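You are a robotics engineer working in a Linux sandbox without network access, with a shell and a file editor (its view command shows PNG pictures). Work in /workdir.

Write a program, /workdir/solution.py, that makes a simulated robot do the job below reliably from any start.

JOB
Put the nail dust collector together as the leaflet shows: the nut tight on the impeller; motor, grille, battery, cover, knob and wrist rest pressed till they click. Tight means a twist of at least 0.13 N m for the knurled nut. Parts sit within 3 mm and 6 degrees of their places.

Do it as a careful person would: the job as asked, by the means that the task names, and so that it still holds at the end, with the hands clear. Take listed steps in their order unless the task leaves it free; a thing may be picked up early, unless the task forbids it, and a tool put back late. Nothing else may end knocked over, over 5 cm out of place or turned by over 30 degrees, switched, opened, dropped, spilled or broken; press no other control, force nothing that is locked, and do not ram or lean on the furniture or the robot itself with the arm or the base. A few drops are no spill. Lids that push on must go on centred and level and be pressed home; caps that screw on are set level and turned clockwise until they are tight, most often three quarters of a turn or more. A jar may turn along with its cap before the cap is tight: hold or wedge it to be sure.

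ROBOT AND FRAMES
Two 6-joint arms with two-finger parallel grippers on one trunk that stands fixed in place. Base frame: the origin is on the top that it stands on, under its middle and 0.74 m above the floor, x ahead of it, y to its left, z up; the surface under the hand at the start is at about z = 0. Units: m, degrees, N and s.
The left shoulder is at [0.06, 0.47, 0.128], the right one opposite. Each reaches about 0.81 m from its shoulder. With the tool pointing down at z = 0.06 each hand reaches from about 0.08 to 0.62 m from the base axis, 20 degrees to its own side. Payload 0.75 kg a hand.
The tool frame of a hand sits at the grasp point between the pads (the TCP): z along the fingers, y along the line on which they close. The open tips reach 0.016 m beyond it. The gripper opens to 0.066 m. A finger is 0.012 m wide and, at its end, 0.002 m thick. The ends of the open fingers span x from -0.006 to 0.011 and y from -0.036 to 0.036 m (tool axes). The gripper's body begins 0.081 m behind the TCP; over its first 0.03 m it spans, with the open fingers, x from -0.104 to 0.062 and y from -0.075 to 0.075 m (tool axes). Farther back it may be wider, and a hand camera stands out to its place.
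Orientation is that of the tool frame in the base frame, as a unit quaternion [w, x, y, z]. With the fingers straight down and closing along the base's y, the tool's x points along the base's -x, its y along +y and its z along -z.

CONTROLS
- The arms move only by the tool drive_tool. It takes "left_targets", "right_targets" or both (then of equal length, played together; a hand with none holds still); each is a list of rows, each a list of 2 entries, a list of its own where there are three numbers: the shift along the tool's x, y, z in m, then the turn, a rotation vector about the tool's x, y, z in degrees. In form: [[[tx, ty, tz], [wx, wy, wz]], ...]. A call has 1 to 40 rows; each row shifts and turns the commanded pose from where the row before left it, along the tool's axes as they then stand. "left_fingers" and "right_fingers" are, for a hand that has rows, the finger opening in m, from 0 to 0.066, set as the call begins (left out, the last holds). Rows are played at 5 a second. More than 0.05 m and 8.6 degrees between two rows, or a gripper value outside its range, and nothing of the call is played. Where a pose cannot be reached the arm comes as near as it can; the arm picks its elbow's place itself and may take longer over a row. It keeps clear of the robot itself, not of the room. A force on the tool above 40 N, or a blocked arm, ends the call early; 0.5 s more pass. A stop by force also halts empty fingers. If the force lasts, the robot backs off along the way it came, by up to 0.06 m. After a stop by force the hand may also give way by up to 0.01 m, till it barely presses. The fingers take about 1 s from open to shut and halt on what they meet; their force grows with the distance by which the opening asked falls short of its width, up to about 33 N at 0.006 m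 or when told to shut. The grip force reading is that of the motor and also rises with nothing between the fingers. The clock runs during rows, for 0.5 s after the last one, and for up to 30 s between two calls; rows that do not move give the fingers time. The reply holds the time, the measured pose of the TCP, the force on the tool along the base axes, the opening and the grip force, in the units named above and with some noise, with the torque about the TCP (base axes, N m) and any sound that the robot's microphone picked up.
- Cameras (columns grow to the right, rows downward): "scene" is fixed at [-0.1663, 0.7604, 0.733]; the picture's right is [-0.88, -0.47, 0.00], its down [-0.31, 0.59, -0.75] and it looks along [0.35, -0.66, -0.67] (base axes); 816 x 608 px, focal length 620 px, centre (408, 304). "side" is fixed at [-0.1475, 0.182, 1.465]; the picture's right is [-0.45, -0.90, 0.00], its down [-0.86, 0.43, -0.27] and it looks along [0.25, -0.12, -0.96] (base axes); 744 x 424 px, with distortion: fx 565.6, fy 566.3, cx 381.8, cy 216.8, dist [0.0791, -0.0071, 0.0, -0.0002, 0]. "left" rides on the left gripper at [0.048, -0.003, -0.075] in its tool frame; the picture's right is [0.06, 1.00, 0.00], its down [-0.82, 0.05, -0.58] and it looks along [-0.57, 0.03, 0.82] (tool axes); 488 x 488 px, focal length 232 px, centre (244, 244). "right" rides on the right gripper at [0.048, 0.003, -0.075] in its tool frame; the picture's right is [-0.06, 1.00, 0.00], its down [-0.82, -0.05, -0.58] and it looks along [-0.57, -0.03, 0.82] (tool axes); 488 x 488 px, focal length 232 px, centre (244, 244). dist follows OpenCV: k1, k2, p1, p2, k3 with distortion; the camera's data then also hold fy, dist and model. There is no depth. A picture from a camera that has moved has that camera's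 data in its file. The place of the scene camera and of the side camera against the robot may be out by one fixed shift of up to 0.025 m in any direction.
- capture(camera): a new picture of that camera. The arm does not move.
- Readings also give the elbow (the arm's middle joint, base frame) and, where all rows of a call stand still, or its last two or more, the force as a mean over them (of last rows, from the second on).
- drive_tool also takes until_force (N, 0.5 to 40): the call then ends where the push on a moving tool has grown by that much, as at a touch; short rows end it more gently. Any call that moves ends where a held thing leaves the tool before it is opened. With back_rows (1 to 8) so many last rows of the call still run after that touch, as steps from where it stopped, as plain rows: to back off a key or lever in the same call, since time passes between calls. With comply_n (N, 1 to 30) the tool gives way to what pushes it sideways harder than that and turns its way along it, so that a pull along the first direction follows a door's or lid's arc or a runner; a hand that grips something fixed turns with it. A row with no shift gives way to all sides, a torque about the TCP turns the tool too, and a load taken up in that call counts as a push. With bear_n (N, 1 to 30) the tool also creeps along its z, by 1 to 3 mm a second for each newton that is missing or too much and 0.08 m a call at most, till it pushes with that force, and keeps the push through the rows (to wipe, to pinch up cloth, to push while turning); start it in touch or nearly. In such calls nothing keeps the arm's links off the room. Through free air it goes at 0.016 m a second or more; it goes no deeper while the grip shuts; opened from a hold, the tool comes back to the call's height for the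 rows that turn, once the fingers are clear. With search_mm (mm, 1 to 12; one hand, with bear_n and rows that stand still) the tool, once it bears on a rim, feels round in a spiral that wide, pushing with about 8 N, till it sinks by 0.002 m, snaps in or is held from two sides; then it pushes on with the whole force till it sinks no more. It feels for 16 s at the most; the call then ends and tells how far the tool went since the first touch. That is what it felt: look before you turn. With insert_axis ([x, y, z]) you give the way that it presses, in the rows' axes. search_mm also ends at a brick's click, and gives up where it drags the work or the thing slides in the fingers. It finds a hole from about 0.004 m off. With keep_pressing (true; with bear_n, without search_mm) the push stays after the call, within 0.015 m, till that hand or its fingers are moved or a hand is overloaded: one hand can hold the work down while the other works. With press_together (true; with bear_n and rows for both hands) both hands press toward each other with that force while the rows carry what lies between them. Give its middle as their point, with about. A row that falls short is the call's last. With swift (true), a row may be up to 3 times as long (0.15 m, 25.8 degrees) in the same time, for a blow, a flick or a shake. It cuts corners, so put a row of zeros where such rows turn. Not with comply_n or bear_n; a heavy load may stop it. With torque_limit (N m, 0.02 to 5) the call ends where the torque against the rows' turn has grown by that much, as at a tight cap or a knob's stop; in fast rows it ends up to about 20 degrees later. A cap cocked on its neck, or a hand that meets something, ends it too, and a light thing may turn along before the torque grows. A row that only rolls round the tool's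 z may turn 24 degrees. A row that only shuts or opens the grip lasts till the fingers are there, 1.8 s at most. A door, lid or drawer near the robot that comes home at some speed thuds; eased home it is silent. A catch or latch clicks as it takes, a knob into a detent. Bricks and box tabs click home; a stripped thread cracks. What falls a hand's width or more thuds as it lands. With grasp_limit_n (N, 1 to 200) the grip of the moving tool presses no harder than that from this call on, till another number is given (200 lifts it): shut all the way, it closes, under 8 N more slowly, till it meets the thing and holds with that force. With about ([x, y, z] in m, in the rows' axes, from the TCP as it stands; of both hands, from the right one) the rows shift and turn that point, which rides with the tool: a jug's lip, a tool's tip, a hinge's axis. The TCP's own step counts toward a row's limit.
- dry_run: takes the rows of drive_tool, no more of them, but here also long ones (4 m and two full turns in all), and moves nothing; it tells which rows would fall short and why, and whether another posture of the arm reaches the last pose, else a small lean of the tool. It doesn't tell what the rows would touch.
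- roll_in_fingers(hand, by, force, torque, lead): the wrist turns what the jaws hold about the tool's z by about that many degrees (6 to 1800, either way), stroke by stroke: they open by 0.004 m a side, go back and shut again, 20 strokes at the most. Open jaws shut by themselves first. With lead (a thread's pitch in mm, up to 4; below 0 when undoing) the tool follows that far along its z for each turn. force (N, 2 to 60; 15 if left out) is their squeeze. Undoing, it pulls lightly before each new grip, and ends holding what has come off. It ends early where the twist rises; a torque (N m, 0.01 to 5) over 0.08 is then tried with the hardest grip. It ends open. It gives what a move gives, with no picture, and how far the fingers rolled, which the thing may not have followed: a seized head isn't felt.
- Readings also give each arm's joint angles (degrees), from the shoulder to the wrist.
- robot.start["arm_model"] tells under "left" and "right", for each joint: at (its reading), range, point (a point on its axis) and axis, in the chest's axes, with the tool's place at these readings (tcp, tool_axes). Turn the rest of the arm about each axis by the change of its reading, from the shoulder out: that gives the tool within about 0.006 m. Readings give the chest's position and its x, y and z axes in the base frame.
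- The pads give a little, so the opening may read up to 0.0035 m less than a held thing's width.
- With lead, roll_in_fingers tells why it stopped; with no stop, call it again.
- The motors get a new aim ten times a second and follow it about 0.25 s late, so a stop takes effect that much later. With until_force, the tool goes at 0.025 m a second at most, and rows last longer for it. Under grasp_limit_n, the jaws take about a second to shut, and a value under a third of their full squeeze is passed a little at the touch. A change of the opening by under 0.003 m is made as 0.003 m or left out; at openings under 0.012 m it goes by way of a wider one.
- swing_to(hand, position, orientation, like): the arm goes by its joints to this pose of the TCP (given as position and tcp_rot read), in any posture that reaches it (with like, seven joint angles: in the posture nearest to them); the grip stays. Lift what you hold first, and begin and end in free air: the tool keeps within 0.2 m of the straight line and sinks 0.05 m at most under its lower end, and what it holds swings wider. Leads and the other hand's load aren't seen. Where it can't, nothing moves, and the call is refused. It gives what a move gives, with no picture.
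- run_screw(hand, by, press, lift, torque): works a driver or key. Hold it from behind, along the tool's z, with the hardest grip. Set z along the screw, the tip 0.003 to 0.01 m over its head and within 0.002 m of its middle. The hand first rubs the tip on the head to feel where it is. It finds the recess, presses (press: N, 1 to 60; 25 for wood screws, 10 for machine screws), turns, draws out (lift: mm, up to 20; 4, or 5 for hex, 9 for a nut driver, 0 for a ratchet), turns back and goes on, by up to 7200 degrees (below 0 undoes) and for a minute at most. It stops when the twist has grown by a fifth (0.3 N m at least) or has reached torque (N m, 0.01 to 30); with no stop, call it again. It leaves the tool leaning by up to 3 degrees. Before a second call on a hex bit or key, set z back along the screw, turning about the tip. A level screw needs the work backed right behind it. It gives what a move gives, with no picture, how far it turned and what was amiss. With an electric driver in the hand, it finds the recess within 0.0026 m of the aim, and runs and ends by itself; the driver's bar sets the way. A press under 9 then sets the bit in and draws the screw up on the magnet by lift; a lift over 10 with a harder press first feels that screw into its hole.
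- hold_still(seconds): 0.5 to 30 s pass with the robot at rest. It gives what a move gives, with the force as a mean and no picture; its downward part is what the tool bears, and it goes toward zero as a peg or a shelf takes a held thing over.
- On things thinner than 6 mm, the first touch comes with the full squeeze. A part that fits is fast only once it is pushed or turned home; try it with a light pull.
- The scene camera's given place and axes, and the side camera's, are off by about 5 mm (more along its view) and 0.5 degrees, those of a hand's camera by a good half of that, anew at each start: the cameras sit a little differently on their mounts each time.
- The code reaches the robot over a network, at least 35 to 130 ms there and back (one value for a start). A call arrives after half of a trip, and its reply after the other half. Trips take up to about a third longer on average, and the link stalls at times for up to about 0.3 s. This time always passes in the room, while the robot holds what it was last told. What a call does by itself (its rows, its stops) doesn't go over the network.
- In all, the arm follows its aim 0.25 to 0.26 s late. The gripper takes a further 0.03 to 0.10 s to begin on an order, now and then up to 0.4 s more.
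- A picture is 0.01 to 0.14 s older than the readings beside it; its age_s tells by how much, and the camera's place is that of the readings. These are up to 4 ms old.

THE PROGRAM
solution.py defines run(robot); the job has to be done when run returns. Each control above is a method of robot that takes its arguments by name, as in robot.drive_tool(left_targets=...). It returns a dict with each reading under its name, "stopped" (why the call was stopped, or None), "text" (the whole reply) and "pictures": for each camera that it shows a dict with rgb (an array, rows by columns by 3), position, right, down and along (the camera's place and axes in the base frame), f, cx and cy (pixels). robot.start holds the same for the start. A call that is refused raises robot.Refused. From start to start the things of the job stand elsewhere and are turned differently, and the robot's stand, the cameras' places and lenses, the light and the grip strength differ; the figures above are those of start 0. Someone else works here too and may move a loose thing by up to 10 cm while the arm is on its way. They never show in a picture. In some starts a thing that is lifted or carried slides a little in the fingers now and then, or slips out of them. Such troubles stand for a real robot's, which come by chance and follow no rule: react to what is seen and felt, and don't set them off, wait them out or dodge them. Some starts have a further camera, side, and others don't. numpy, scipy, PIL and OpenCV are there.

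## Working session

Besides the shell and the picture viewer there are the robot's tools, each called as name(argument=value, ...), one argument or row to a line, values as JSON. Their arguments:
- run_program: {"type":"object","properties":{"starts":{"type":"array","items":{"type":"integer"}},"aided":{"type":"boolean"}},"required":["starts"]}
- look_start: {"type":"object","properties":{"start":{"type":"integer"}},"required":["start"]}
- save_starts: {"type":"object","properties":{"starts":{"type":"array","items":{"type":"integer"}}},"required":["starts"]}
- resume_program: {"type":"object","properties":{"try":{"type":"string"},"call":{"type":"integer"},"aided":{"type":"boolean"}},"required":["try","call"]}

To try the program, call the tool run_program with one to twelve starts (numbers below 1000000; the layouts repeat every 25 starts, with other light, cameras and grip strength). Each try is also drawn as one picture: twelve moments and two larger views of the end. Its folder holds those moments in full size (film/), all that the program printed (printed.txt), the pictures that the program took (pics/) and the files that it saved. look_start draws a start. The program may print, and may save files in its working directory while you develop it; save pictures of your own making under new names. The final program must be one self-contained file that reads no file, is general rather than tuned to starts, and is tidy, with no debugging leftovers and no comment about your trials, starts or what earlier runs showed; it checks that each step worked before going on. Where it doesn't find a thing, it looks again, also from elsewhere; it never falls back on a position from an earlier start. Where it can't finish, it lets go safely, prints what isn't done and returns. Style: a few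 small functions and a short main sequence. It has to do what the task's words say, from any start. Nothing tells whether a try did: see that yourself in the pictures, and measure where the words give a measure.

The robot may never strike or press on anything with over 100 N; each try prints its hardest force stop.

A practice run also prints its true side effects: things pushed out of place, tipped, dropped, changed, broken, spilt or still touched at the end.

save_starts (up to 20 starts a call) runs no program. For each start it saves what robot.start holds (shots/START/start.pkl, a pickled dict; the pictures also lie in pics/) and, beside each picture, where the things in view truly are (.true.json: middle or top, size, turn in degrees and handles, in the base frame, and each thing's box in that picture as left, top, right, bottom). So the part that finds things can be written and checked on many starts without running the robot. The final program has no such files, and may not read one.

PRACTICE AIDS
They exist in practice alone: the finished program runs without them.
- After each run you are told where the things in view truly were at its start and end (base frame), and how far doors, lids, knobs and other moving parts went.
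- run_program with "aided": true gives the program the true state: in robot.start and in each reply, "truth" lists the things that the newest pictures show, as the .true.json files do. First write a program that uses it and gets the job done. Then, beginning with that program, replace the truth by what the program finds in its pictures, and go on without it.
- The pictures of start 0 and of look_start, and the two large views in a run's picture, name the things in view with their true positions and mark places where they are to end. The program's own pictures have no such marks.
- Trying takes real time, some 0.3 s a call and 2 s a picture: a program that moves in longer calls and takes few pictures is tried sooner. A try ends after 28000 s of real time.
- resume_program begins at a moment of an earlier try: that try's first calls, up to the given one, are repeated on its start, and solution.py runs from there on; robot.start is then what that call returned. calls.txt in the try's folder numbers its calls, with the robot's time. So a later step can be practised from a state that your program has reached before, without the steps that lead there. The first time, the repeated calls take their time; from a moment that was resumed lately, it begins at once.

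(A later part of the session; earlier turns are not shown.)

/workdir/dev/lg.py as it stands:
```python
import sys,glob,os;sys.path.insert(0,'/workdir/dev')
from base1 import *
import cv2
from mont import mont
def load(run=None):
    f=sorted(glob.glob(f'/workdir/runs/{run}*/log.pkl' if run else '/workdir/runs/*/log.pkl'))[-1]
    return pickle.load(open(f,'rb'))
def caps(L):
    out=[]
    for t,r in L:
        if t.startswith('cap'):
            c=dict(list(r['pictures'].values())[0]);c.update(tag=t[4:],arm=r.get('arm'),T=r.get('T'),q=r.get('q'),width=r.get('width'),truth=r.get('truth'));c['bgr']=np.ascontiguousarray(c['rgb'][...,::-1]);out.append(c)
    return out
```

View /workdir/dev/m.png

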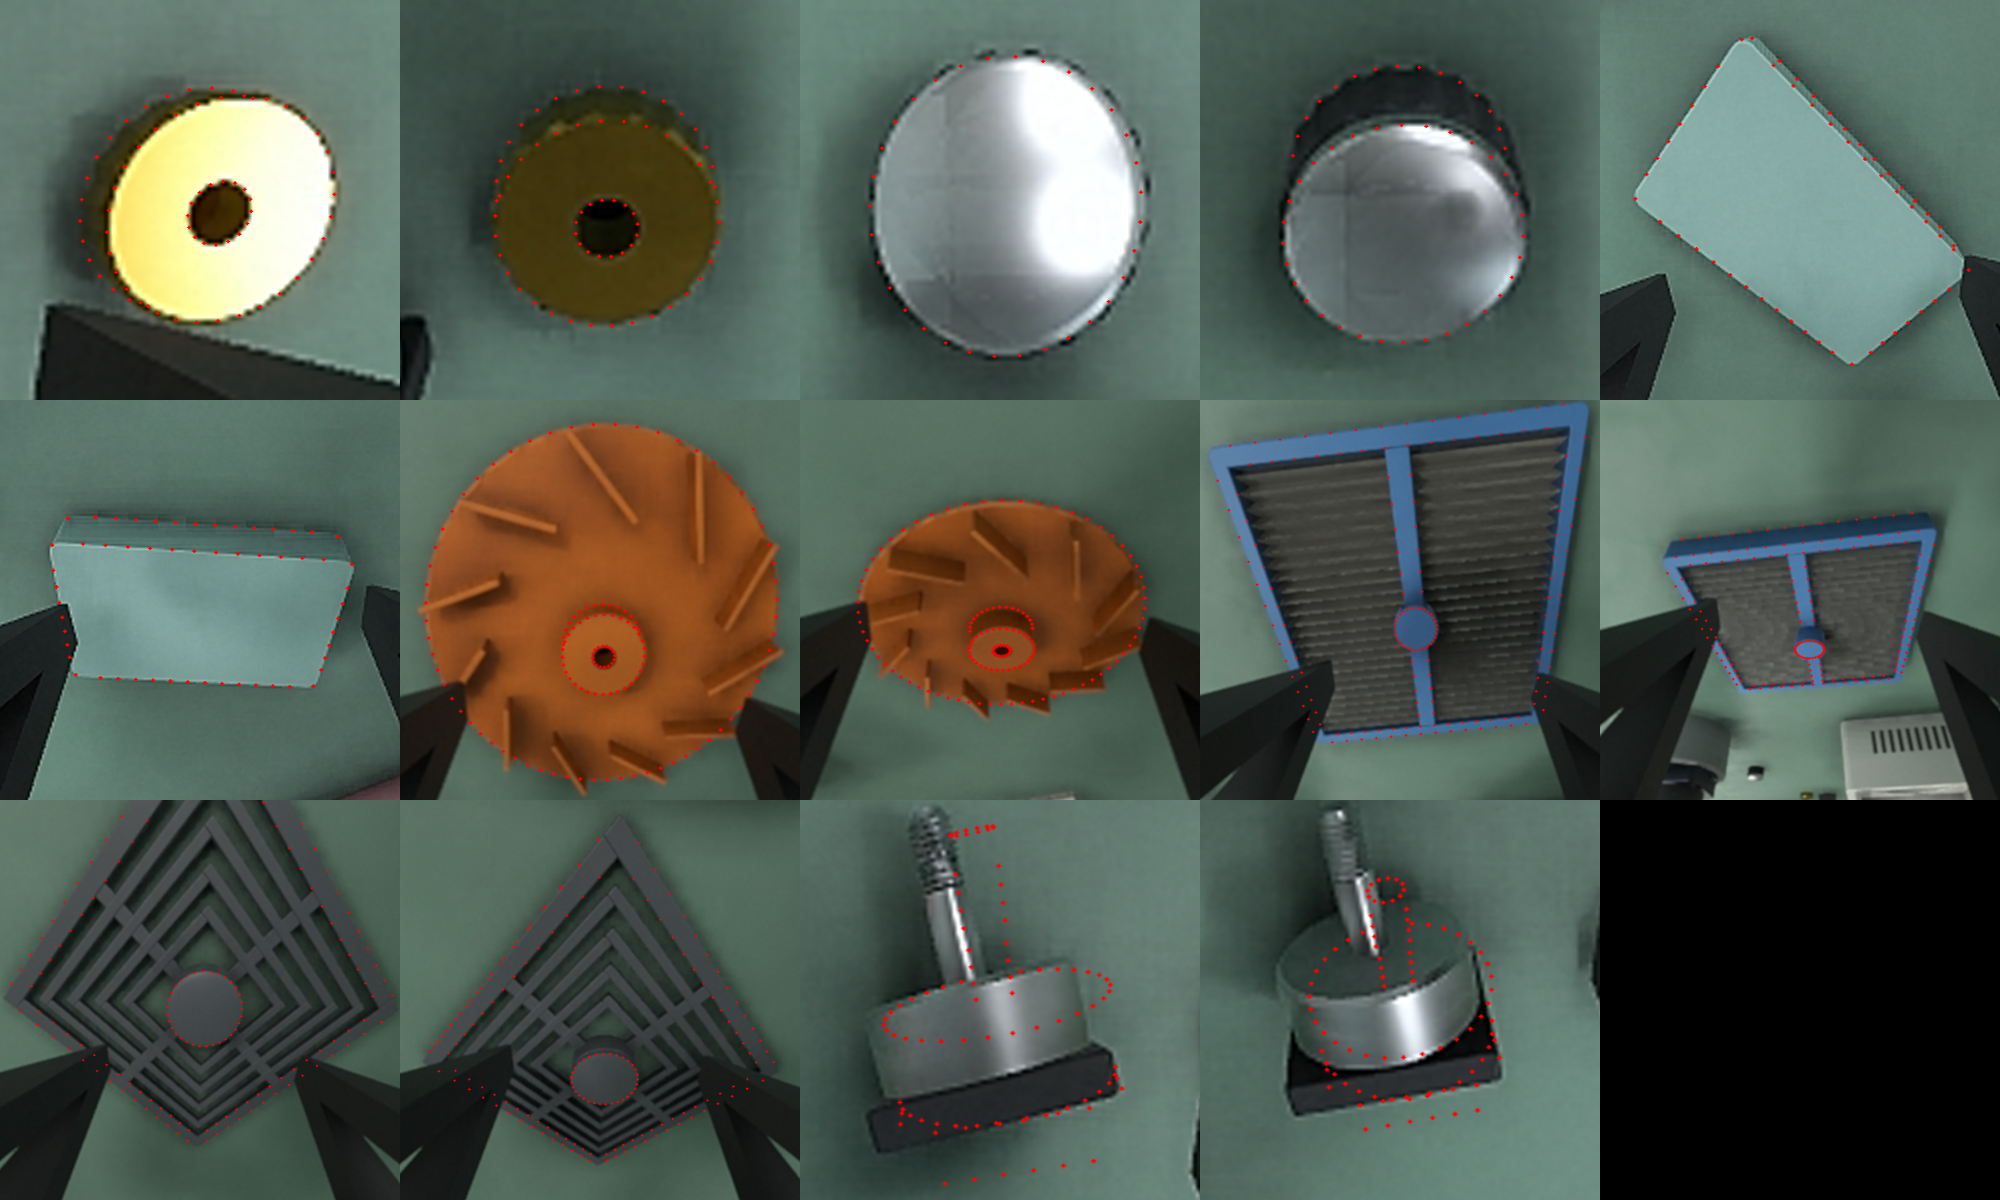

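```bash
cd /workdir && ls -la . dev runs && cat dev/base1.py && cat dev/geo.py
```

```text
.:
total 36
drwxr-xr-x  7 agent agent 4096 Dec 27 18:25 .
drwxr-xr-x 22 root  root  4096 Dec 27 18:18 ..
drwxr-xr-x  2 agent agent 4096 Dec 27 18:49 dev
drwxr-xr-x  2 agent agent 4096 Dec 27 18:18 pics
drwxr-xr-x  8 agent agent 4096 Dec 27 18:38 runs
drwxr-xr-x 27 agent agent 4096 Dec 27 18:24 shots
-rw-r--r--  1 agent agent 4420 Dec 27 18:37 solution.py
drwxr-xr-x  3 agent agent 4096 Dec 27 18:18 start0

dev:
total 4560
drwxr-xr-x 2 agent agent    4096 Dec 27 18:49 .
drwxr-xr-x 7 agent agent    4096 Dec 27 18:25 ..
-rw-r--r-- 1 agent agent    1094 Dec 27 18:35 Ts.pkl
-rw-r--r-- 1 agent agent    3490 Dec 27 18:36 Ts2.pkl
-rw-r--r-- 1 agent agent    3548 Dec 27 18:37 Ts3.pkl
-rw-r--r-- 1 agent agent    5306 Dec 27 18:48 W005.pkl
-rw-r--r-- 1 agent agent     453 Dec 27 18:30 an1.py
-rw-r--r-- 1 agent agent    1405 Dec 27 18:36 ba.py
-rw-r--r-- 1 agent agent    1631 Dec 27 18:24 base0.py
-rw-r--r-- 1 agent agent    3417 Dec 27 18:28 base1.py
-rw-r--r-- 1 agent agent    1221 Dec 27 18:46 f1.py
-rw-r--r-- 1 agent agent    2899 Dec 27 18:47 f2.py
-rw-r--r-- 1 agent agent    5435 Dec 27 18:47 geo.py
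-rw-r--r-- 1 agent agent     519 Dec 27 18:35 h1.py
-rw-r--r-- 1 agent agent     855 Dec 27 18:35 h2.py
-rw-r--r-- 1 agent agent    1895 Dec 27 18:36 h3.py
-rw-r--r-- 1 agent agent    2388 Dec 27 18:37 h4.py
-rw-r--r-- 1 agent agent    1704 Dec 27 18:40 k1.py
-rw-r--r-- 1 agent agent    1653 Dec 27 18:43 k2.py
-rw-r--r-- 1 agent agent    1219 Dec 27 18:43 k3.py
-rw-r--r-- 1 agent agent    1490 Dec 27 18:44 k4.py
-rw-r--r-- 1 agent agent    1348 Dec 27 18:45 k5.py
-rw-r--r-- 1 agent agent   40407 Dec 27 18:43 kin.pkl
-rw-r--r-- 1 agent agent     729 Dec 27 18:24 lay.py
-rw-r--r-- 1 agent agent     413 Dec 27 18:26 leaf.py
-rw-r--r-- 1 agent agent     572 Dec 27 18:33 lg.py
-rw-r--r-- 1 agent agent 2164645 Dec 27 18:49 m.png
-rw-r--r-- 1 agent agent 2331620 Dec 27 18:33 m2.png
-rw-r--r-- 1 agent agent     834 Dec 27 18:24 mont.py
-rw-r--r-- 1 agent agent    1347 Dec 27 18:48 p1.py
-rw-r--r-- 1 agent agent    3188 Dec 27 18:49 p2.py
-rw-r--r-- 1 agent agent     801 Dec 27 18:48 st.py

runs:
total 32
drwxr-xr-x 8 agent agent 4096 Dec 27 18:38 .
drwxr-xr-x 7 agent agent 4096 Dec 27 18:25 ..
drwxr-xr-x 4 agent agent 4096 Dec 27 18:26 003_start0
drwxr-xr-x 4 agent agent 4096 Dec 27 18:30 004_start0
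drwxr-xr-x 4 agent agent 4096 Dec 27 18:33 005_start0
drwxr-xr-x 4 agent agent 4096 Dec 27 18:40 006_start11
drwxr-xr-x 4 agent agent 4096 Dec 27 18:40 006_start13
drwxr-xr-x 4 agent agent 4096 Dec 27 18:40 006_start2
import numpy as np, pickle
from scipy.spatial.transform import Rotation as Rot
np.set_printoptions(precision=4,suppress=True,linewidth=170)
DOWN=np.diag([-1.,1,-1])
def rot(v): return Rot.from_rotvec(np.array(v,float)).as_matrix()
def rvec(R): return Rot.from_matrix(R).as_rotvec()
def Rz(d): return rot([0,0,np.radians(d)])
def Ry(d): return rot([0,np.radians(d),0])
def Rx(d): return rot([np.radians(d),0,0])
def qmat(q): return Rot.from_quat([q[1],q[2],q[3],q[0]]).as_matrix()
def pose(R,p):
    T=np.eye(4);T[:3,:3]=R;T[:3,3]=p;return T
J6=[0,1,3,4,5,6]
class Kin:
    def __init__(s,start,n):
        m=start['arm_model'][n];c=np.array(start['chest position'])
        s.q0=np.radians(m['at'])[J6];s.lim=np.radians(m['range'])[J6]
        s.pt=np.array(m['point'])[J6]+c;s.ax=np.array(m['axis'])[J6];s.ax/=np.linalg.norm(s.ax,axis=1)[:,None]
        s.T0=pose(Rot.from_matrix(np.array(m['tool_axes']).T).as_matrix(),np.array(m['tcp'])+c)
    def fk(s,q,jac=False):
        T=np.eye(4);A=[];P=[]
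        for a,p,d in zip(s.ax,s.pt,q-s.q0):
            A.append(T[:3,:3]@a);P.append(T[:3,:3]@p+T[:3,3])
            R=rot(a*d);T=T@pose(R,p-R@p)
        T=T@s.T0
        if not jac:return T
        A=np.array(A);P=np.array(P)
        return T,np.vstack([np.cross(A,T[:3,3]-P).T,A.T])
    def ik(s,T,q):
        q=np.array(q,float)
        for i in range(60):
            F,J=s.fk(q,True);e=np.r_[T[:3,3]-F[:3,3],rvec(T[:3,:3]@F[:3,:3].T)]
            if np.abs(e).max()<1e-6:return q
            d=np.linalg.solve(J.T@J+1e-6*np.eye(6),J.T@e);q+=d*min(1,0.3/np.abs(d).max())
        return None
LOG=[]
def keep(r,tag,**kw):
    LOG.append((tag,{**r,**kw}))
    return r
def dump(): pickle.dump(LOG,open('log.pkl','wb'))
class Arm:
    def __init__(s,robot,n):
        s.robot=robot;s.n=n;s.k=Kin(robot.start,n);s.read(robot.start);s.C=s.T.copy()
    def read(s,r):
        s.r=r;s.T=pose(qmat(r[s.n+'_tcp_rot']),r[s.n+'_position']);s.q=np.radians(r[s.n+'_joint angles'])[J6]
    def rows(s,T,step=0.03,turn=7):
        R=T[:3,:3];p=T[:3,3];cR=s.C[:3,:3];cp=s.C[:3,3]
        rv=np.degrees(rvec(cR.T@R))
        n=int(max(1,np.ceil(np.linalg.norm(p-cp)/step),np.ceil(np.linalg.norm(rv)/turn)))
        d=(p-cp)/n;Q=cR;out=[]
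        for i in range(n):
            out.append([(Q.T@d).tolist(),(rv/n).tolist()]);Q=Q@rot(np.radians(rv/n))
        return out
    def go(s,p,R,fingers=None,step=0.03,rest=0,quiet=False,**kw):
        T=pose(R,p)
        q=s.q
        for f in np.linspace(0,1,8)[1:]:
            q=s.k.ik(pose(s.C[:3,:3]@rot(f*rvec(s.C[:3,:3].T@R)),s.C[:3,3]*(1-f)+f*T[:3,3]),q)
            if q is None or (q<s.k.lim[:,0]+0.05).any() or (q>s.k.lim[:,1]-0.05).any():
                print('SKIP',s.n,p,q if q is None else np.degrees(q));return None
        a={s.n+'_targets':s.rows(T,step)+[[[0,0,0],[0,0,0]]]*rest}
        if fingers is not None:a[s.n+'_fingers']=fingers
        r=keep(s.robot.drive_tool(**a,**kw),'go',arm=s.n,cmd=T);s.read(r);s.C=T
        if r['stopped'] or 'out of reach' in r['text']: s.C=s.T.copy();print(r['stopped'],[l for l in r['text'].split('\n') if 'reach' in l])
        if not quiet:print(s.n,'err mm',np.round((s.T-T)[:3,3]*1e3,1),'deg',np.round(np.degrees(rvec(s.T[:3,:3]@R.T)),2),r[s.n+'_ft_force'],r['time'])
        return r
    def cap(s,tag=''):
        return keep(s.robot.capture(camera=s.n),'cap '+tag,arm=s.n,T=s.T.copy(),q=s.q.copy(),width=s.r[s.n+'_width'])
# geometry measuring tools (mm)
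import sys;sys.path.insert(0,'/workdir/dev')
from lg import *
from scipy.optimize import least_squares
GAM=[2.2]
def inv(T): return np.linalg.inv(T)
def ap(T,P): return P@T[:3,:3].T+T[:3,3]
def campose(c): return pose(Rot.from_matrix(np.c_[c['right'],c['down'],c['along']]).as_matrix(),np.array(c['position'])*1e3)
def proj(c,P): return P[...,:2]/np.maximum(P[...,2:],1)*c['f']+[c['cx']-0.5,c['cy']-0.5]
def twist(x): return pose(rot(x[3:6]),x[:3])
def sdf(P,x,y,a,b,r):
    q=np.abs(P[...,:2]-[x,y])-[a-r,b-r]
    return np.linalg.norm(np.maximum(q,0),axis=-1)+np.minimum(q.max(-1),0)-r
def outline(x,y,a,b,r,z,n=(10,10,0)):
    P=[];D=[]
    for k,(sx,sy) in enumerate(((1,1),(-1,1),(-1,-1),(1,-1))):
        if n[2]:
            t=(k+(np.arange(n[2])+.5)/n[2])*np.pi/2
            P.append(np.c_[sx*(a-r)+r*np.cos(t),sy*(b-r)+r*np.sin(t)]);D.append(np.c_[-np.sin(t),np.cos(t)])
        m=n[k%2]
        if m:
            t=((np.arange(m)+1)/(m+1)*2-1)
            if k%2==0:P.append(np.c_[t*(a-r),np.full(m,sy*b)]);D.append(np.tile([-sy,0],(m,1)))
            else:P.append(np.c_[np.full(m,sx*a),t*(b-r)]);D.append(np.tile([0,sx],(m,1)))
    P=np.vstack(P)+[x,y];D=np.vstack(D)
    return np.c_[P,np.full(len(P),z)],np.c_[D,np.zeros(len(P))]
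def circle(x,y,r,z,n=8): return outline(x,y,r,r,r,z,(0,0,n))
def visible(P,eye,solid,pockets=(),reach=120):
    d=eye-P;d/=np.linalg.norm(d,axis=1)[:,None]
    Q=P[:,None]+d[:,None]*np.r_[1:10:.7,10:reach:1.5][None,:,None]
    ins=np.zeros(Q.shape[:2],bool)
    for (x,y,a,b,r,z0,z1) in solid: ins|=(sdf(Q,x,y,a,b,r)<-.1)&(Q[...,2]>z0+.1)&(Q[...,2]<z1-.1)
    for (x,y,a,b,r,z0) in pockets: ins&=~((sdf(Q,x,y,a,b,r)<.1)&(Q[...,2]>z0-.1))
    return ~ins.any(1)
def fingermask(c):
    if 'fm' not in c:
        g=cv2.GaussianBlur(c['bgr'].max(2),(0,0),1)
        n,lab=cv2.connectedComponents(cv2.morphologyEx((g<52).astype(np.uint8),cv2.MORPH_OPEN,np.ones((3,3))))
        m=np.isin(lab,[l for l in (lab[400,20],lab[400,470],lab[300,20],lab[290,470]) if l]).astype(np.uint8)
        c['fm']=cv2.dilate(m,np.ones((9,9)))>0
    return c['fm']
def edges(c,P,D,R,mask=True,thr=2.0):
    """P,D in camera frame. returns u,n,offset,strength"""
    if 'im' not in c: c['im']=cv2.GaussianBlur(c['rgb'].astype(np.float32),(0,0),0.6)
    u=proj(c,P);t=proj(c,P+D*.1)-u;t/=np.linalg.norm(t,axis=1)[:,None]+1e-9;n=np.c_[t[:,1],-t[:,0]]
    s=np.arange(-R-1,R+1.01,.5)
    prof=0
    for k in (-1.5,0,1.5):
        g=(u[:,None]+n[:,None]*s[None,:,None]+k*t[:,None]).astype(np.float32)
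        prof=prof+cv2.remap(c['im'],g[...,0],g[...,1],cv2.INTER_LINEAR,borderMode=cv2.BORDER_REPLICATE)/3
    G=np.linalg.norm(prof[:,2:]-prof[:,:-2],axis=2)/1.73;s=s[1:-1]
    pk=np.zeros_like(G);pk[:,1:-1]=G[:,1:-1]*((G[:,1:-1]>=G[:,2:])&(G[:,1:-1]>=G[:,:-2]))
    pk[pk<thr]=0
    j=np.clip((np.sqrt(pk)*np.exp(-.5*(s/(R*.6))**2)).argmax(1),1,len(s)-2);i=np.arange(len(P))
    a,b,d=G[i,j-1],G[i,j],G[i,j+1]
    off=s[j]+.5*np.clip(.5*(a-d)/np.minimum(a-2*b+d,-1e-6),-1,1)
    if GAM[0]:
        if c.get('gam')!=GAM[0]: c['lin']=cv2.GaussianBlur((c['rgb']/np.float32(255))**GAM[0],(0,0),0.7);c['gam']=GAM[0]
        for it in range(2):
            ss=np.arange(-2,2.1,1.);pr=0
            for k in (-1.5,0,1.5):
                g=(u[:,None]+n[:,None]*(off[:,None]+ss)[...,None]+k*t[:,None]).astype(np.float32)
                pr=pr+cv2.remap(c['lin'],g[...,0],g[...,1],cv2.INTER_CUBIC,borderMode=cv2.BORDER_REPLICATE)
            dd=pr[:,2:]-pr[:,:-2];dd=(dd*dd[:,1:2]).sum(2)
            off=off+np.clip(.5*(dd[:,0]-dd[:,2])/np.minimum(dd[:,0]-2*dd[:,1]+dd[:,2],-1e-9),-.7,.7)
    H,W=c['im'].shape[:2]
    ok=(pk[i,j]>thr)&(u[:,0]>3)&(u[:,0]<W-4)&(u[:,1]>3)&(u[:,1]<H-10)&(P[:,2]>10)
    if mask:
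        v=np.clip(np.round(u+n*off[:,None]).astype(int),0,[W-1,H-1]);ok&=~fingermask(c)[v[:,1],v[:,0]]
    return u+n*off[:,None],n,ok,b
def fit(c,T,P,D,solid,pockets=(),Rs=(20,12,8,5,3,2,2),mask=True,prior=None):
    for R in Rs:
        vis=visible(P,inv(T)[:3,3],solid,pockets)
        e,n,ok,st=edges(c,ap(T,P[vis]),D[vis]@T[:3,:3].T,R,mask)
        Q=P[vis][ok];e=e[ok];n=n[ok];w=np.sqrt(np.minimum(st[ok],12)/12)
        T0=T
        def res(x):
            r=w*((proj(c,ap(T0@twist(x),Q))-e)*n).sum(1)
            return r if prior is None else np.r_[r,prior(T0@twist(x))]
        r=least_squares(res,np.zeros(6),loss='cauchy',f_scale=R/5,x_scale=[1,1,1,.01,.01,.01]);T=T0@twist(r.x)
    return T,np.flatnonzero(vis)[ok],e,n,w,r.fun[:len(w)]/w
def draw(c,T,P,vis=None,z=3,box=None,e=None,im=None,col=(0,0,255)):
    if im is None: im=cv2.resize(c['bgr'],None,fx=z,fy=z,interpolation=cv2.INTER_CUBIC)
    for pts,cl in ((e,(0,255,0)),(proj(c,ap(T,P if vis is None else P[vis])),col)):
        if pts is not None:
            for u in pts:
                if np.abs(u).max()<2000:cv2.circle(im,tuple(np.round(((u+.5)*z-.5)*8).astype(int)),10,cl,-1,cv2.LINE_AA,3)
    if box: im=im[box[1]*z:box[3]*z,box[0]*z:box[2]*z]
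    return im
def back(c,T,u,z):
    """pixel -> point on plane z of the body whose pose in the camera is T"""
    W=inv(T);d=W[:3,:3]@np.r_[(np.array(u)-[c['cx']-.5,c['cy']-.5])/c['f'],1];return W[:3,3]+d*(z-W[2,3])/d[2]
def ortho(c,T,z,x0,x1,y0,y1,s=4):
    Y,X=np.meshgrid(np.arange(y1,y0,-1/s),np.arange(x1,x0,-1/s))
    u=proj(c,ap(T,np.dstack([X,Y,np.full_like(X,z)]))).astype(np.float32)
    return cv2.remap(c['bgr'],u[...,0],u[...,1],cv2.INTER_CUBIC)
```

```bash
cd /workdir && cat solution.py && cat dev/f2.py && cat dev/lg.py dev/mont.py && cat dev/k2.py
```

```text
import numpy as np, pickle
from scipy.spatial.transform import Rotation as Rot
np.set_printoptions(precision=4,suppress=True,linewidth=170)
DOWN=np.diag([-1.,1,-1])
def rot(v): return Rot.from_rotvec(np.array(v,float)).as_matrix()
def rvec(R): return Rot.from_matrix(R).as_rotvec()
def Rz(d): return rot([0,0,np.radians(d)])
def Ry(d): return rot([0,np.radians(d),0])
def Rx(d): return rot([np.radians(d),0,0])
def qmat(q): return Rot.from_quat([q[1],q[2],q[3],q[0]]).as_matrix()
def pose(R,p):
    T=np.eye(4);T[:3,:3]=R;T[:3,3]=p;return T
J6=[0,1,3,4,5,6]
class Kin:
    def __init__(s,start,n):
        m=start['arm_model'][n];c=np.array(start['chest position'])
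        s.q0=np.radians(m['at'])[J6];s.lim=np.radians(m['range'])[J6]
        s.pt=np.array(m['point'])[J6]+c;s.ax=np.array(m['axis'])[J6];s.ax/=np.linalg.norm(s.ax,axis=1)[:,None]
        s.T0=pose(Rot.from_matrix(np.array(m['tool_axes']).T).as_matrix(),np.array(m['tcp'])+c)
    def fk(s,q,jac=False):
        T=np.eye(4);A=[];P=[]
        for a,p,d in zip(s.ax,s.pt,q-s.q0):
            A.append(T[:3,:3]@a);P.append(T[:3,:3]@p+T[:3,3])
            R=rot(a*d);T=T@pose(R,p-R@p)
        T=T@s.T0
        if not jac:return T
        A=np.array(A);P=np.array(P)
        return T,np.vstack([np.cross(A,T[:3,3]-P).T,A.T])
    def ik(s,T,q):
        q=np.array(q,float)
        for i in range(60):
            F,J=s.fk(q,True);e=np.r_[T[:3,3]-F[:3,3],rvec(T[:3,:3]@F[:3,:3].T)]
            if np.abs(e).max()<1e-6:return q
            d=np.linalg.solve(J.T@J+1e-6*np.eye(6),J.T@e);q+=d*min(1,0.3/np.abs(d).max())
        return None
LOG=[]
def keep(r,tag,**kw):
    LOG.append((tag,{**r,**kw}))
    return r
def dump(): pickle.dump(LOG,open('log.pkl','wb'))
class Arm:
    def __init__(s,robot,n):
        s.robot=robot;s.n=n;s.k=Kin(robot.start,n);s.read(robot.start);s.C=s.T.copy()
    def read(s,r):
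        s.r=r;s.T=pose(qmat(r[s.n+'_tcp_rot']),r[s.n+'_position']);s.q=np.radians(r[s.n+'_joint angles'])[J6]
    def rows(s,T,step=0.03,turn=7):
        R=T[:3,:3];p=T[:3,3];cR=s.C[:3,:3];cp=s.C[:3,3]
        rv=np.degrees(rvec(cR.T@R))
        n=int(max(1,np.ceil(np.linalg.norm(p-cp)/step),np.ceil(np.linalg.norm(rv)/turn)))
        d=(p-cp)/n;Q=cR;out=[]
        for i in range(n):
            out.append([(Q.T@d).tolist(),(rv/n).tolist()]);Q=Q@rot(np.radians(rv/n))
        return out
    def go(s,p,R,fingers=None,step=0.03,rest=0,quiet=False,**kw):
        T=pose(R,p)
        q=s.q
        for f in np.linspace(0,1,8)[1:]:
            q=s.k.ik(pose(s.C[:3,:3]@rot(f*rvec(s.C[:3,:3].T@R)),s.C[:3,3]*(1-f)+f*T[:3,3]),q)
            if q is None or (q<s.k.lim[:,0]+0.05).any() or (q>s.k.lim[:,1]-0.05).any():
                print('SKIP',s.n,p,q if q is None else np.degrees(q));return None
        a={s.n+'_targets':s.rows(T,step)+[[[0,0,0],[0,0,0]]]*rest}
        if fingers is not None:a[s.n+'_fingers']=fingers
        r=keep(s.robot.drive_tool(**a,**kw),'go',arm=s.n,cmd=T);s.read(r);s.C=T
        if r['stopped'] or 'out of reach' in r['text']: s.C=s.T.copy();print(r['stopped'],[l for l in r['text'].split('\n') if 'reach' in l])
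        if not quiet:print(s.n,'err mm',np.round((s.T-T)[:3,3]*1e3,1),'deg',np.round(np.degrees(rvec(s.T[:3,:3]@R.T)),2),r[s.n+'_ft_force'],r['time'])
        return r
    def cap(s,tag=''):
        return keep(s.robot.capture(camera=s.n),'cap '+tag,arm=s.n,T=s.T.copy(),q=s.q.copy(),width=s.r[s.n+'_width'])
def run(robot):
    L=Arm(robot,'left');R=Arm(robot,'right');keep(robot.start,'start')
    H=np.array([t['centre'] for t in robot.start['truth'] if 'housing' in t['name']][0]);H[2]=0.05
    L.go([0.3,0.4,0.25],DOWN,quiet=True);R.go([0.3,-0.4,0.25],DOWN,quiet=True)
    for A,s in ((R,-1),(L,1)):
        for w in (0.066,0.04,0.02,0.0,0.066):
            A.go([0.3,0.4*s,0.25],Ry(20)@DOWN,fingers=w,rest=6,quiet=True)
            if w<0.066:A.cap('F')
        A.cap('F')
        for p,dy in (([.3,.3,.2],0),([.42,.25,.15],10),([.4,.12,.16],-20),([.3,.1,.15],0),([.2,.1,.15],20),([.14,.12,.16],0),([.15,.22,.15],-10),([.25,.25,.14],15),([.27,.18,.25],-30),([.25,.05,.14],-60),([.25,.05,.14],50),([.3,.14,.14],0)):
            p=np.array(p)*[1,s,1];d=H-p;yaw=np.degrees(np.arctan2(d[1],d[0]))+dy
            if np.hypot(*d[:2])<.1: yaw=-s*60+dy
            if A.go(p,Rz(yaw)@Ry(0 if np.hypot(*d[:2])<.2 else -15)@DOWN,quiet=True,rest=2):A.cap('H')
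        A.go([0.3,0.4*s,0.25],DOWN,quiet=True)
    dump()
from ba import *
def mount(s,arm):
    m=s['arm_model'][arm];T=pose(Rot.from_matrix(np.array(m['tool_axes']).T).as_matrix(),np.array(s[arm+'_position'])*1e3)
    return inv(T)@campose(s['pictures'][arm])
cams=[]
for run in ('006_start2','006_start11','006_start13'):
    LL=load(run)
    for arm in ('left','right'): cams.append([mount(LL[0][1],arm),[c for c in caps(LL) if c['tag']=='F' and c['arm']==arm and c['width']>.01],arm])
for k in range(25):
    if k in (2,11,13):continue
    s=pickle.load(open(f'shots/{k}/start.pkl','rb'))
    for arm in ('left','right'):
        c=dict(s['pictures'][arm]);c['width']=s[arm+'_width'];c['bgr']=c['rgb'][...,::-1].copy();cams.append([mount(s,arm),[c],arm])
p=np.array([[7,.15,15.8],[15,21,-28.5],[-3.2,0,15.5],[-26.5,6.5,-52.5]])
def model(p,w):
    P=[];D=[]
    for a,b,t in ((0,1,np.linspace(.06,.75,10)),(0,2,np.linspace(.3,.7,3)),(2,3,np.linspace(.06,.8,10))):
        if b==1 and w<.06:continue
        for s in (1,-1):
            P.append((p[a]+np.outer(t,p[b]-p[a])+[0,w*500,0])*[1,s,1]);D.append(np.tile((p[b]-p[a])*[1,s,1]/np.linalg.norm(p[b]-p[a]),(len(t),1)))
    return np.vstack(P),np.vstack(D)
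X=np.zeros((len(cams),6))
from scipy.sparse import lil_matrix
for R in (22,16,10,6,3,2):
    obs=[]
    for j,(M,cs,arm) in enumerate(cams):
        T=inv(M@twist(X[j]))
        for c in cs:
            P,D=model(p,c['width']);e,n,ok,st=edges(c,ap(T,P),D@T[:3,:3].T,R,False,9);obs.append((j,c,ok,e[ok],n[ok]))
    def res(x):
        q=x[:12].reshape(4,3);Y=x[12:].reshape(-1,6);Ts=[inv(c[0]@twist(y)) for c,y in zip(cams,Y)]
        return np.concatenate([((proj(c,ap(Ts[j],model(q,c['width'])[0][ok]))-e)*n).sum(1) for j,c,ok,e,n in obs]+[(Y/[2,2,2,.005,.005,.005]).ravel()*max(.2,R/8),[q[1,2]+28.5,q[3,2]+52.5,(q[0,2]-q[2,2])*3]])
    x0=np.r_[p.ravel(),X.ravel()];S=lil_matrix((len(res(x0)),len(x0)));S[:,:12]=1;i=0
    for j,c,ok,e,n in obs:S[i:i+len(e),12+6*j:18+6*j]=1;i+=len(e)
    for k in range(X.size):S[i+k,12+k]=1
    nres=S.shape[0]-X.size-3
    def rho(z):
        o=np.array([np.log1p(z),1/(1+z),-1/(1+z)**2]);o[:,nres:]=[z[nres:],1+0*z[nres:],0*z[nres:]];return o
    r=least_squares(res,x0,jac_sparsity=S,loss=rho,f_scale=max(R/3,.4),x_scale=np.r_[np.ones(12),np.tile([1,1,1,.005,.005,.005],len(cams))],max_nfev=25,tr_options=dict(atol=1e-10,btol=1e-10))
    p=r.x[:12].reshape(4,3);X=r.x[12:].reshape(-1,6)
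print(p,np.median(np.abs(r.fun)),X.mean(0),X.std(0)*[1,1,1,57,57,57])
for a in('left','right'):
    G=np.array([c[0][:3,3] for c in cams if c[2]==a]);F=np.array([(c[0]@twist(x))[:3,3] for c,x in zip(cams,X) if c[2]==a]);print(a,G.mean(0),G.std(0),F.mean(0),F.std(0),np.corrcoef(G[:,0],F[:,0])[0,1])
print(X[:6]*[1,1,1,57,57,57])
ims=[]
for j,k in ((0,2),(1,1),(3,0),(9,0)):
    c=cams[j][1][k];ims.append(draw(c,inv(cams[j][0]@twist(X[j])),model(p,c['width'])[0],z=2,box=(40,170,450,440)))
mont(ims,2,'dev/m.png',700)
import sys,glob,os;sys.path.insert(0,'/workdir/dev')
from base1 import *
import cv2
from mont import mont
def load(run=None):
    f=sorted(glob.glob(f'/workdir/runs/{run}*/log.pkl' if run else '/workdir/runs/*/log.pkl'))[-1]
    return pickle.load(open(f,'rb'))
def caps(L):
    out=[]
    for t,r in L:
        if t.startswith('cap'):
            c=dict(list(r['pictures'].values())[0]);c.update(tag=t[4:],arm=r.get('arm'),T=r.get('T'),q=r.get('q'),width=r.get('width'),truth=r.get('truth'));c['bgr']=np.ascontiguousarray(c['rgb'][...,::-1]);out.append(c)
    return out
import sys,cv2,numpy as np
def mont(files,cols,out,w=None,labels=None):
    ims=[cv2.imread(f) if isinstance(f,str) else f for f in files]
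    if w: ims=[cv2.resize(i,(w,int(i.shape[0]*w/i.shape[1])),interpolation=cv2.INTER_AREA if w<i.shape[1] else cv2.INTER_CUBIC) for i in ims]
    H=max(i.shape[0] for i in ims);W=max(i.shape[1] for i in ims)
    rows=(len(ims)+cols-1)//cols
    M=np.zeros((rows*H,cols*W,3),np.uint8)
    for k,i in enumerate(ims):
        r,c=divmod(k,cols); M[r*H:r*H+i.shape[0],c*W:c*W+i.shape[1]]=i
        lab=labels[k] if labels else (files[k].split('/')[-1][:-4] if isinstance(files[k],str) else '')
        cv2.putText(M,str(lab),(c*W+3,r*H+14),0,0.45,(0,255,255),1,cv2.LINE_AA)
    cv2.imwrite(out,M)
if __name__=='__main__':
    mont(sys.argv[4:],int(sys.argv[2]),sys.argv[1],int(sys.argv[3]) or None)
from ba import *
out=pickle.load(open('dev/kin.pkl','rb'))
for key,(k,rows) in out.items():
    def tq(q):
        T,J=k.fk(q,True);tau=np.zeros(6)
        # gravity torque of point masses
        Tq=np.eye(4);A=[];Pp=[]
        for a,p,d in zip(k.ax,k.pt,q-k.q0):
            A.append(Tq[:3,:3]@a);Pp.append(Tq[:3,:3]@p+Tq[:3,3]);R=rot(a*d);Tq=Tq@pose(R,p-R@p)
        for m,c,last in ((.8,(Pp[1]+Pp[2])/2,1),(.9,(Pp[2]+Pp[4])/2,2),(.9,T[:3,3]-.11*T[:3,2],5)):
            for j in range(last+1):tau[j]+=A[j]@np.cross(c-Pp[j],[0,0,-9.8*m])
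        return tau
    data=[(k.ik(T,q),Rc,Wc,T) for q,Rc,Wc,T in rows];taus=[tq(d[0]) for d in data]
    for name,sig in (('offs',np.r_[np.ones(6)*3,np.ones(6)*1e-4,np.ones(6)*1e-4]),('+sag',np.r_[np.ones(6)*3,np.ones(6)*1,np.ones(6)*1e-4]),('+play',np.r_[np.ones(6)*3,np.ones(6)*1,np.ones(6)*1])):
        def err(x):
            o=[]
            for (q,Rc,Wc,T),tau in zip(data,taus):
                F0=k.fk(q);F=k.fk(q+np.radians(x[:6]+x[6:12]*tau+x[12:18]*np.tanh(tau/.03)));F0[:3,3]*=1e3;F[:3,3]*=1e3
                W=F@inv(F0)@Rc@twist(np.r_[x[18:21],np.radians(x[21:24])])
                Wh=pose(Rz(0),[x[24],x[25],x[26]])@Wc
                o.append(np.r_[Wh[:3,3]-W[:3,3],np.degrees(rvec(Wh[:3,:3]@W[:3,:3].T))])
            return np.array(o)
        r=least_squares(lambda x:np.r_[(err(x)/[.7,.7,.7,.2,.2,.2]).ravel(),x/np.r_[sig,3,3,3,.3,.3,.3,.3,.3,1]],np.zeros(27))
        print(key,len(rows),name,'rms',np.round(err(r.x).std(0),2),np.round(r.x[:6],2),np.round(r.x[6:12],2) if name!='offs' else '',np.round(r.x[12:18],2) if name=='+play' else '',np.round(r.x[18:],1) if name=='+play' else '')
```

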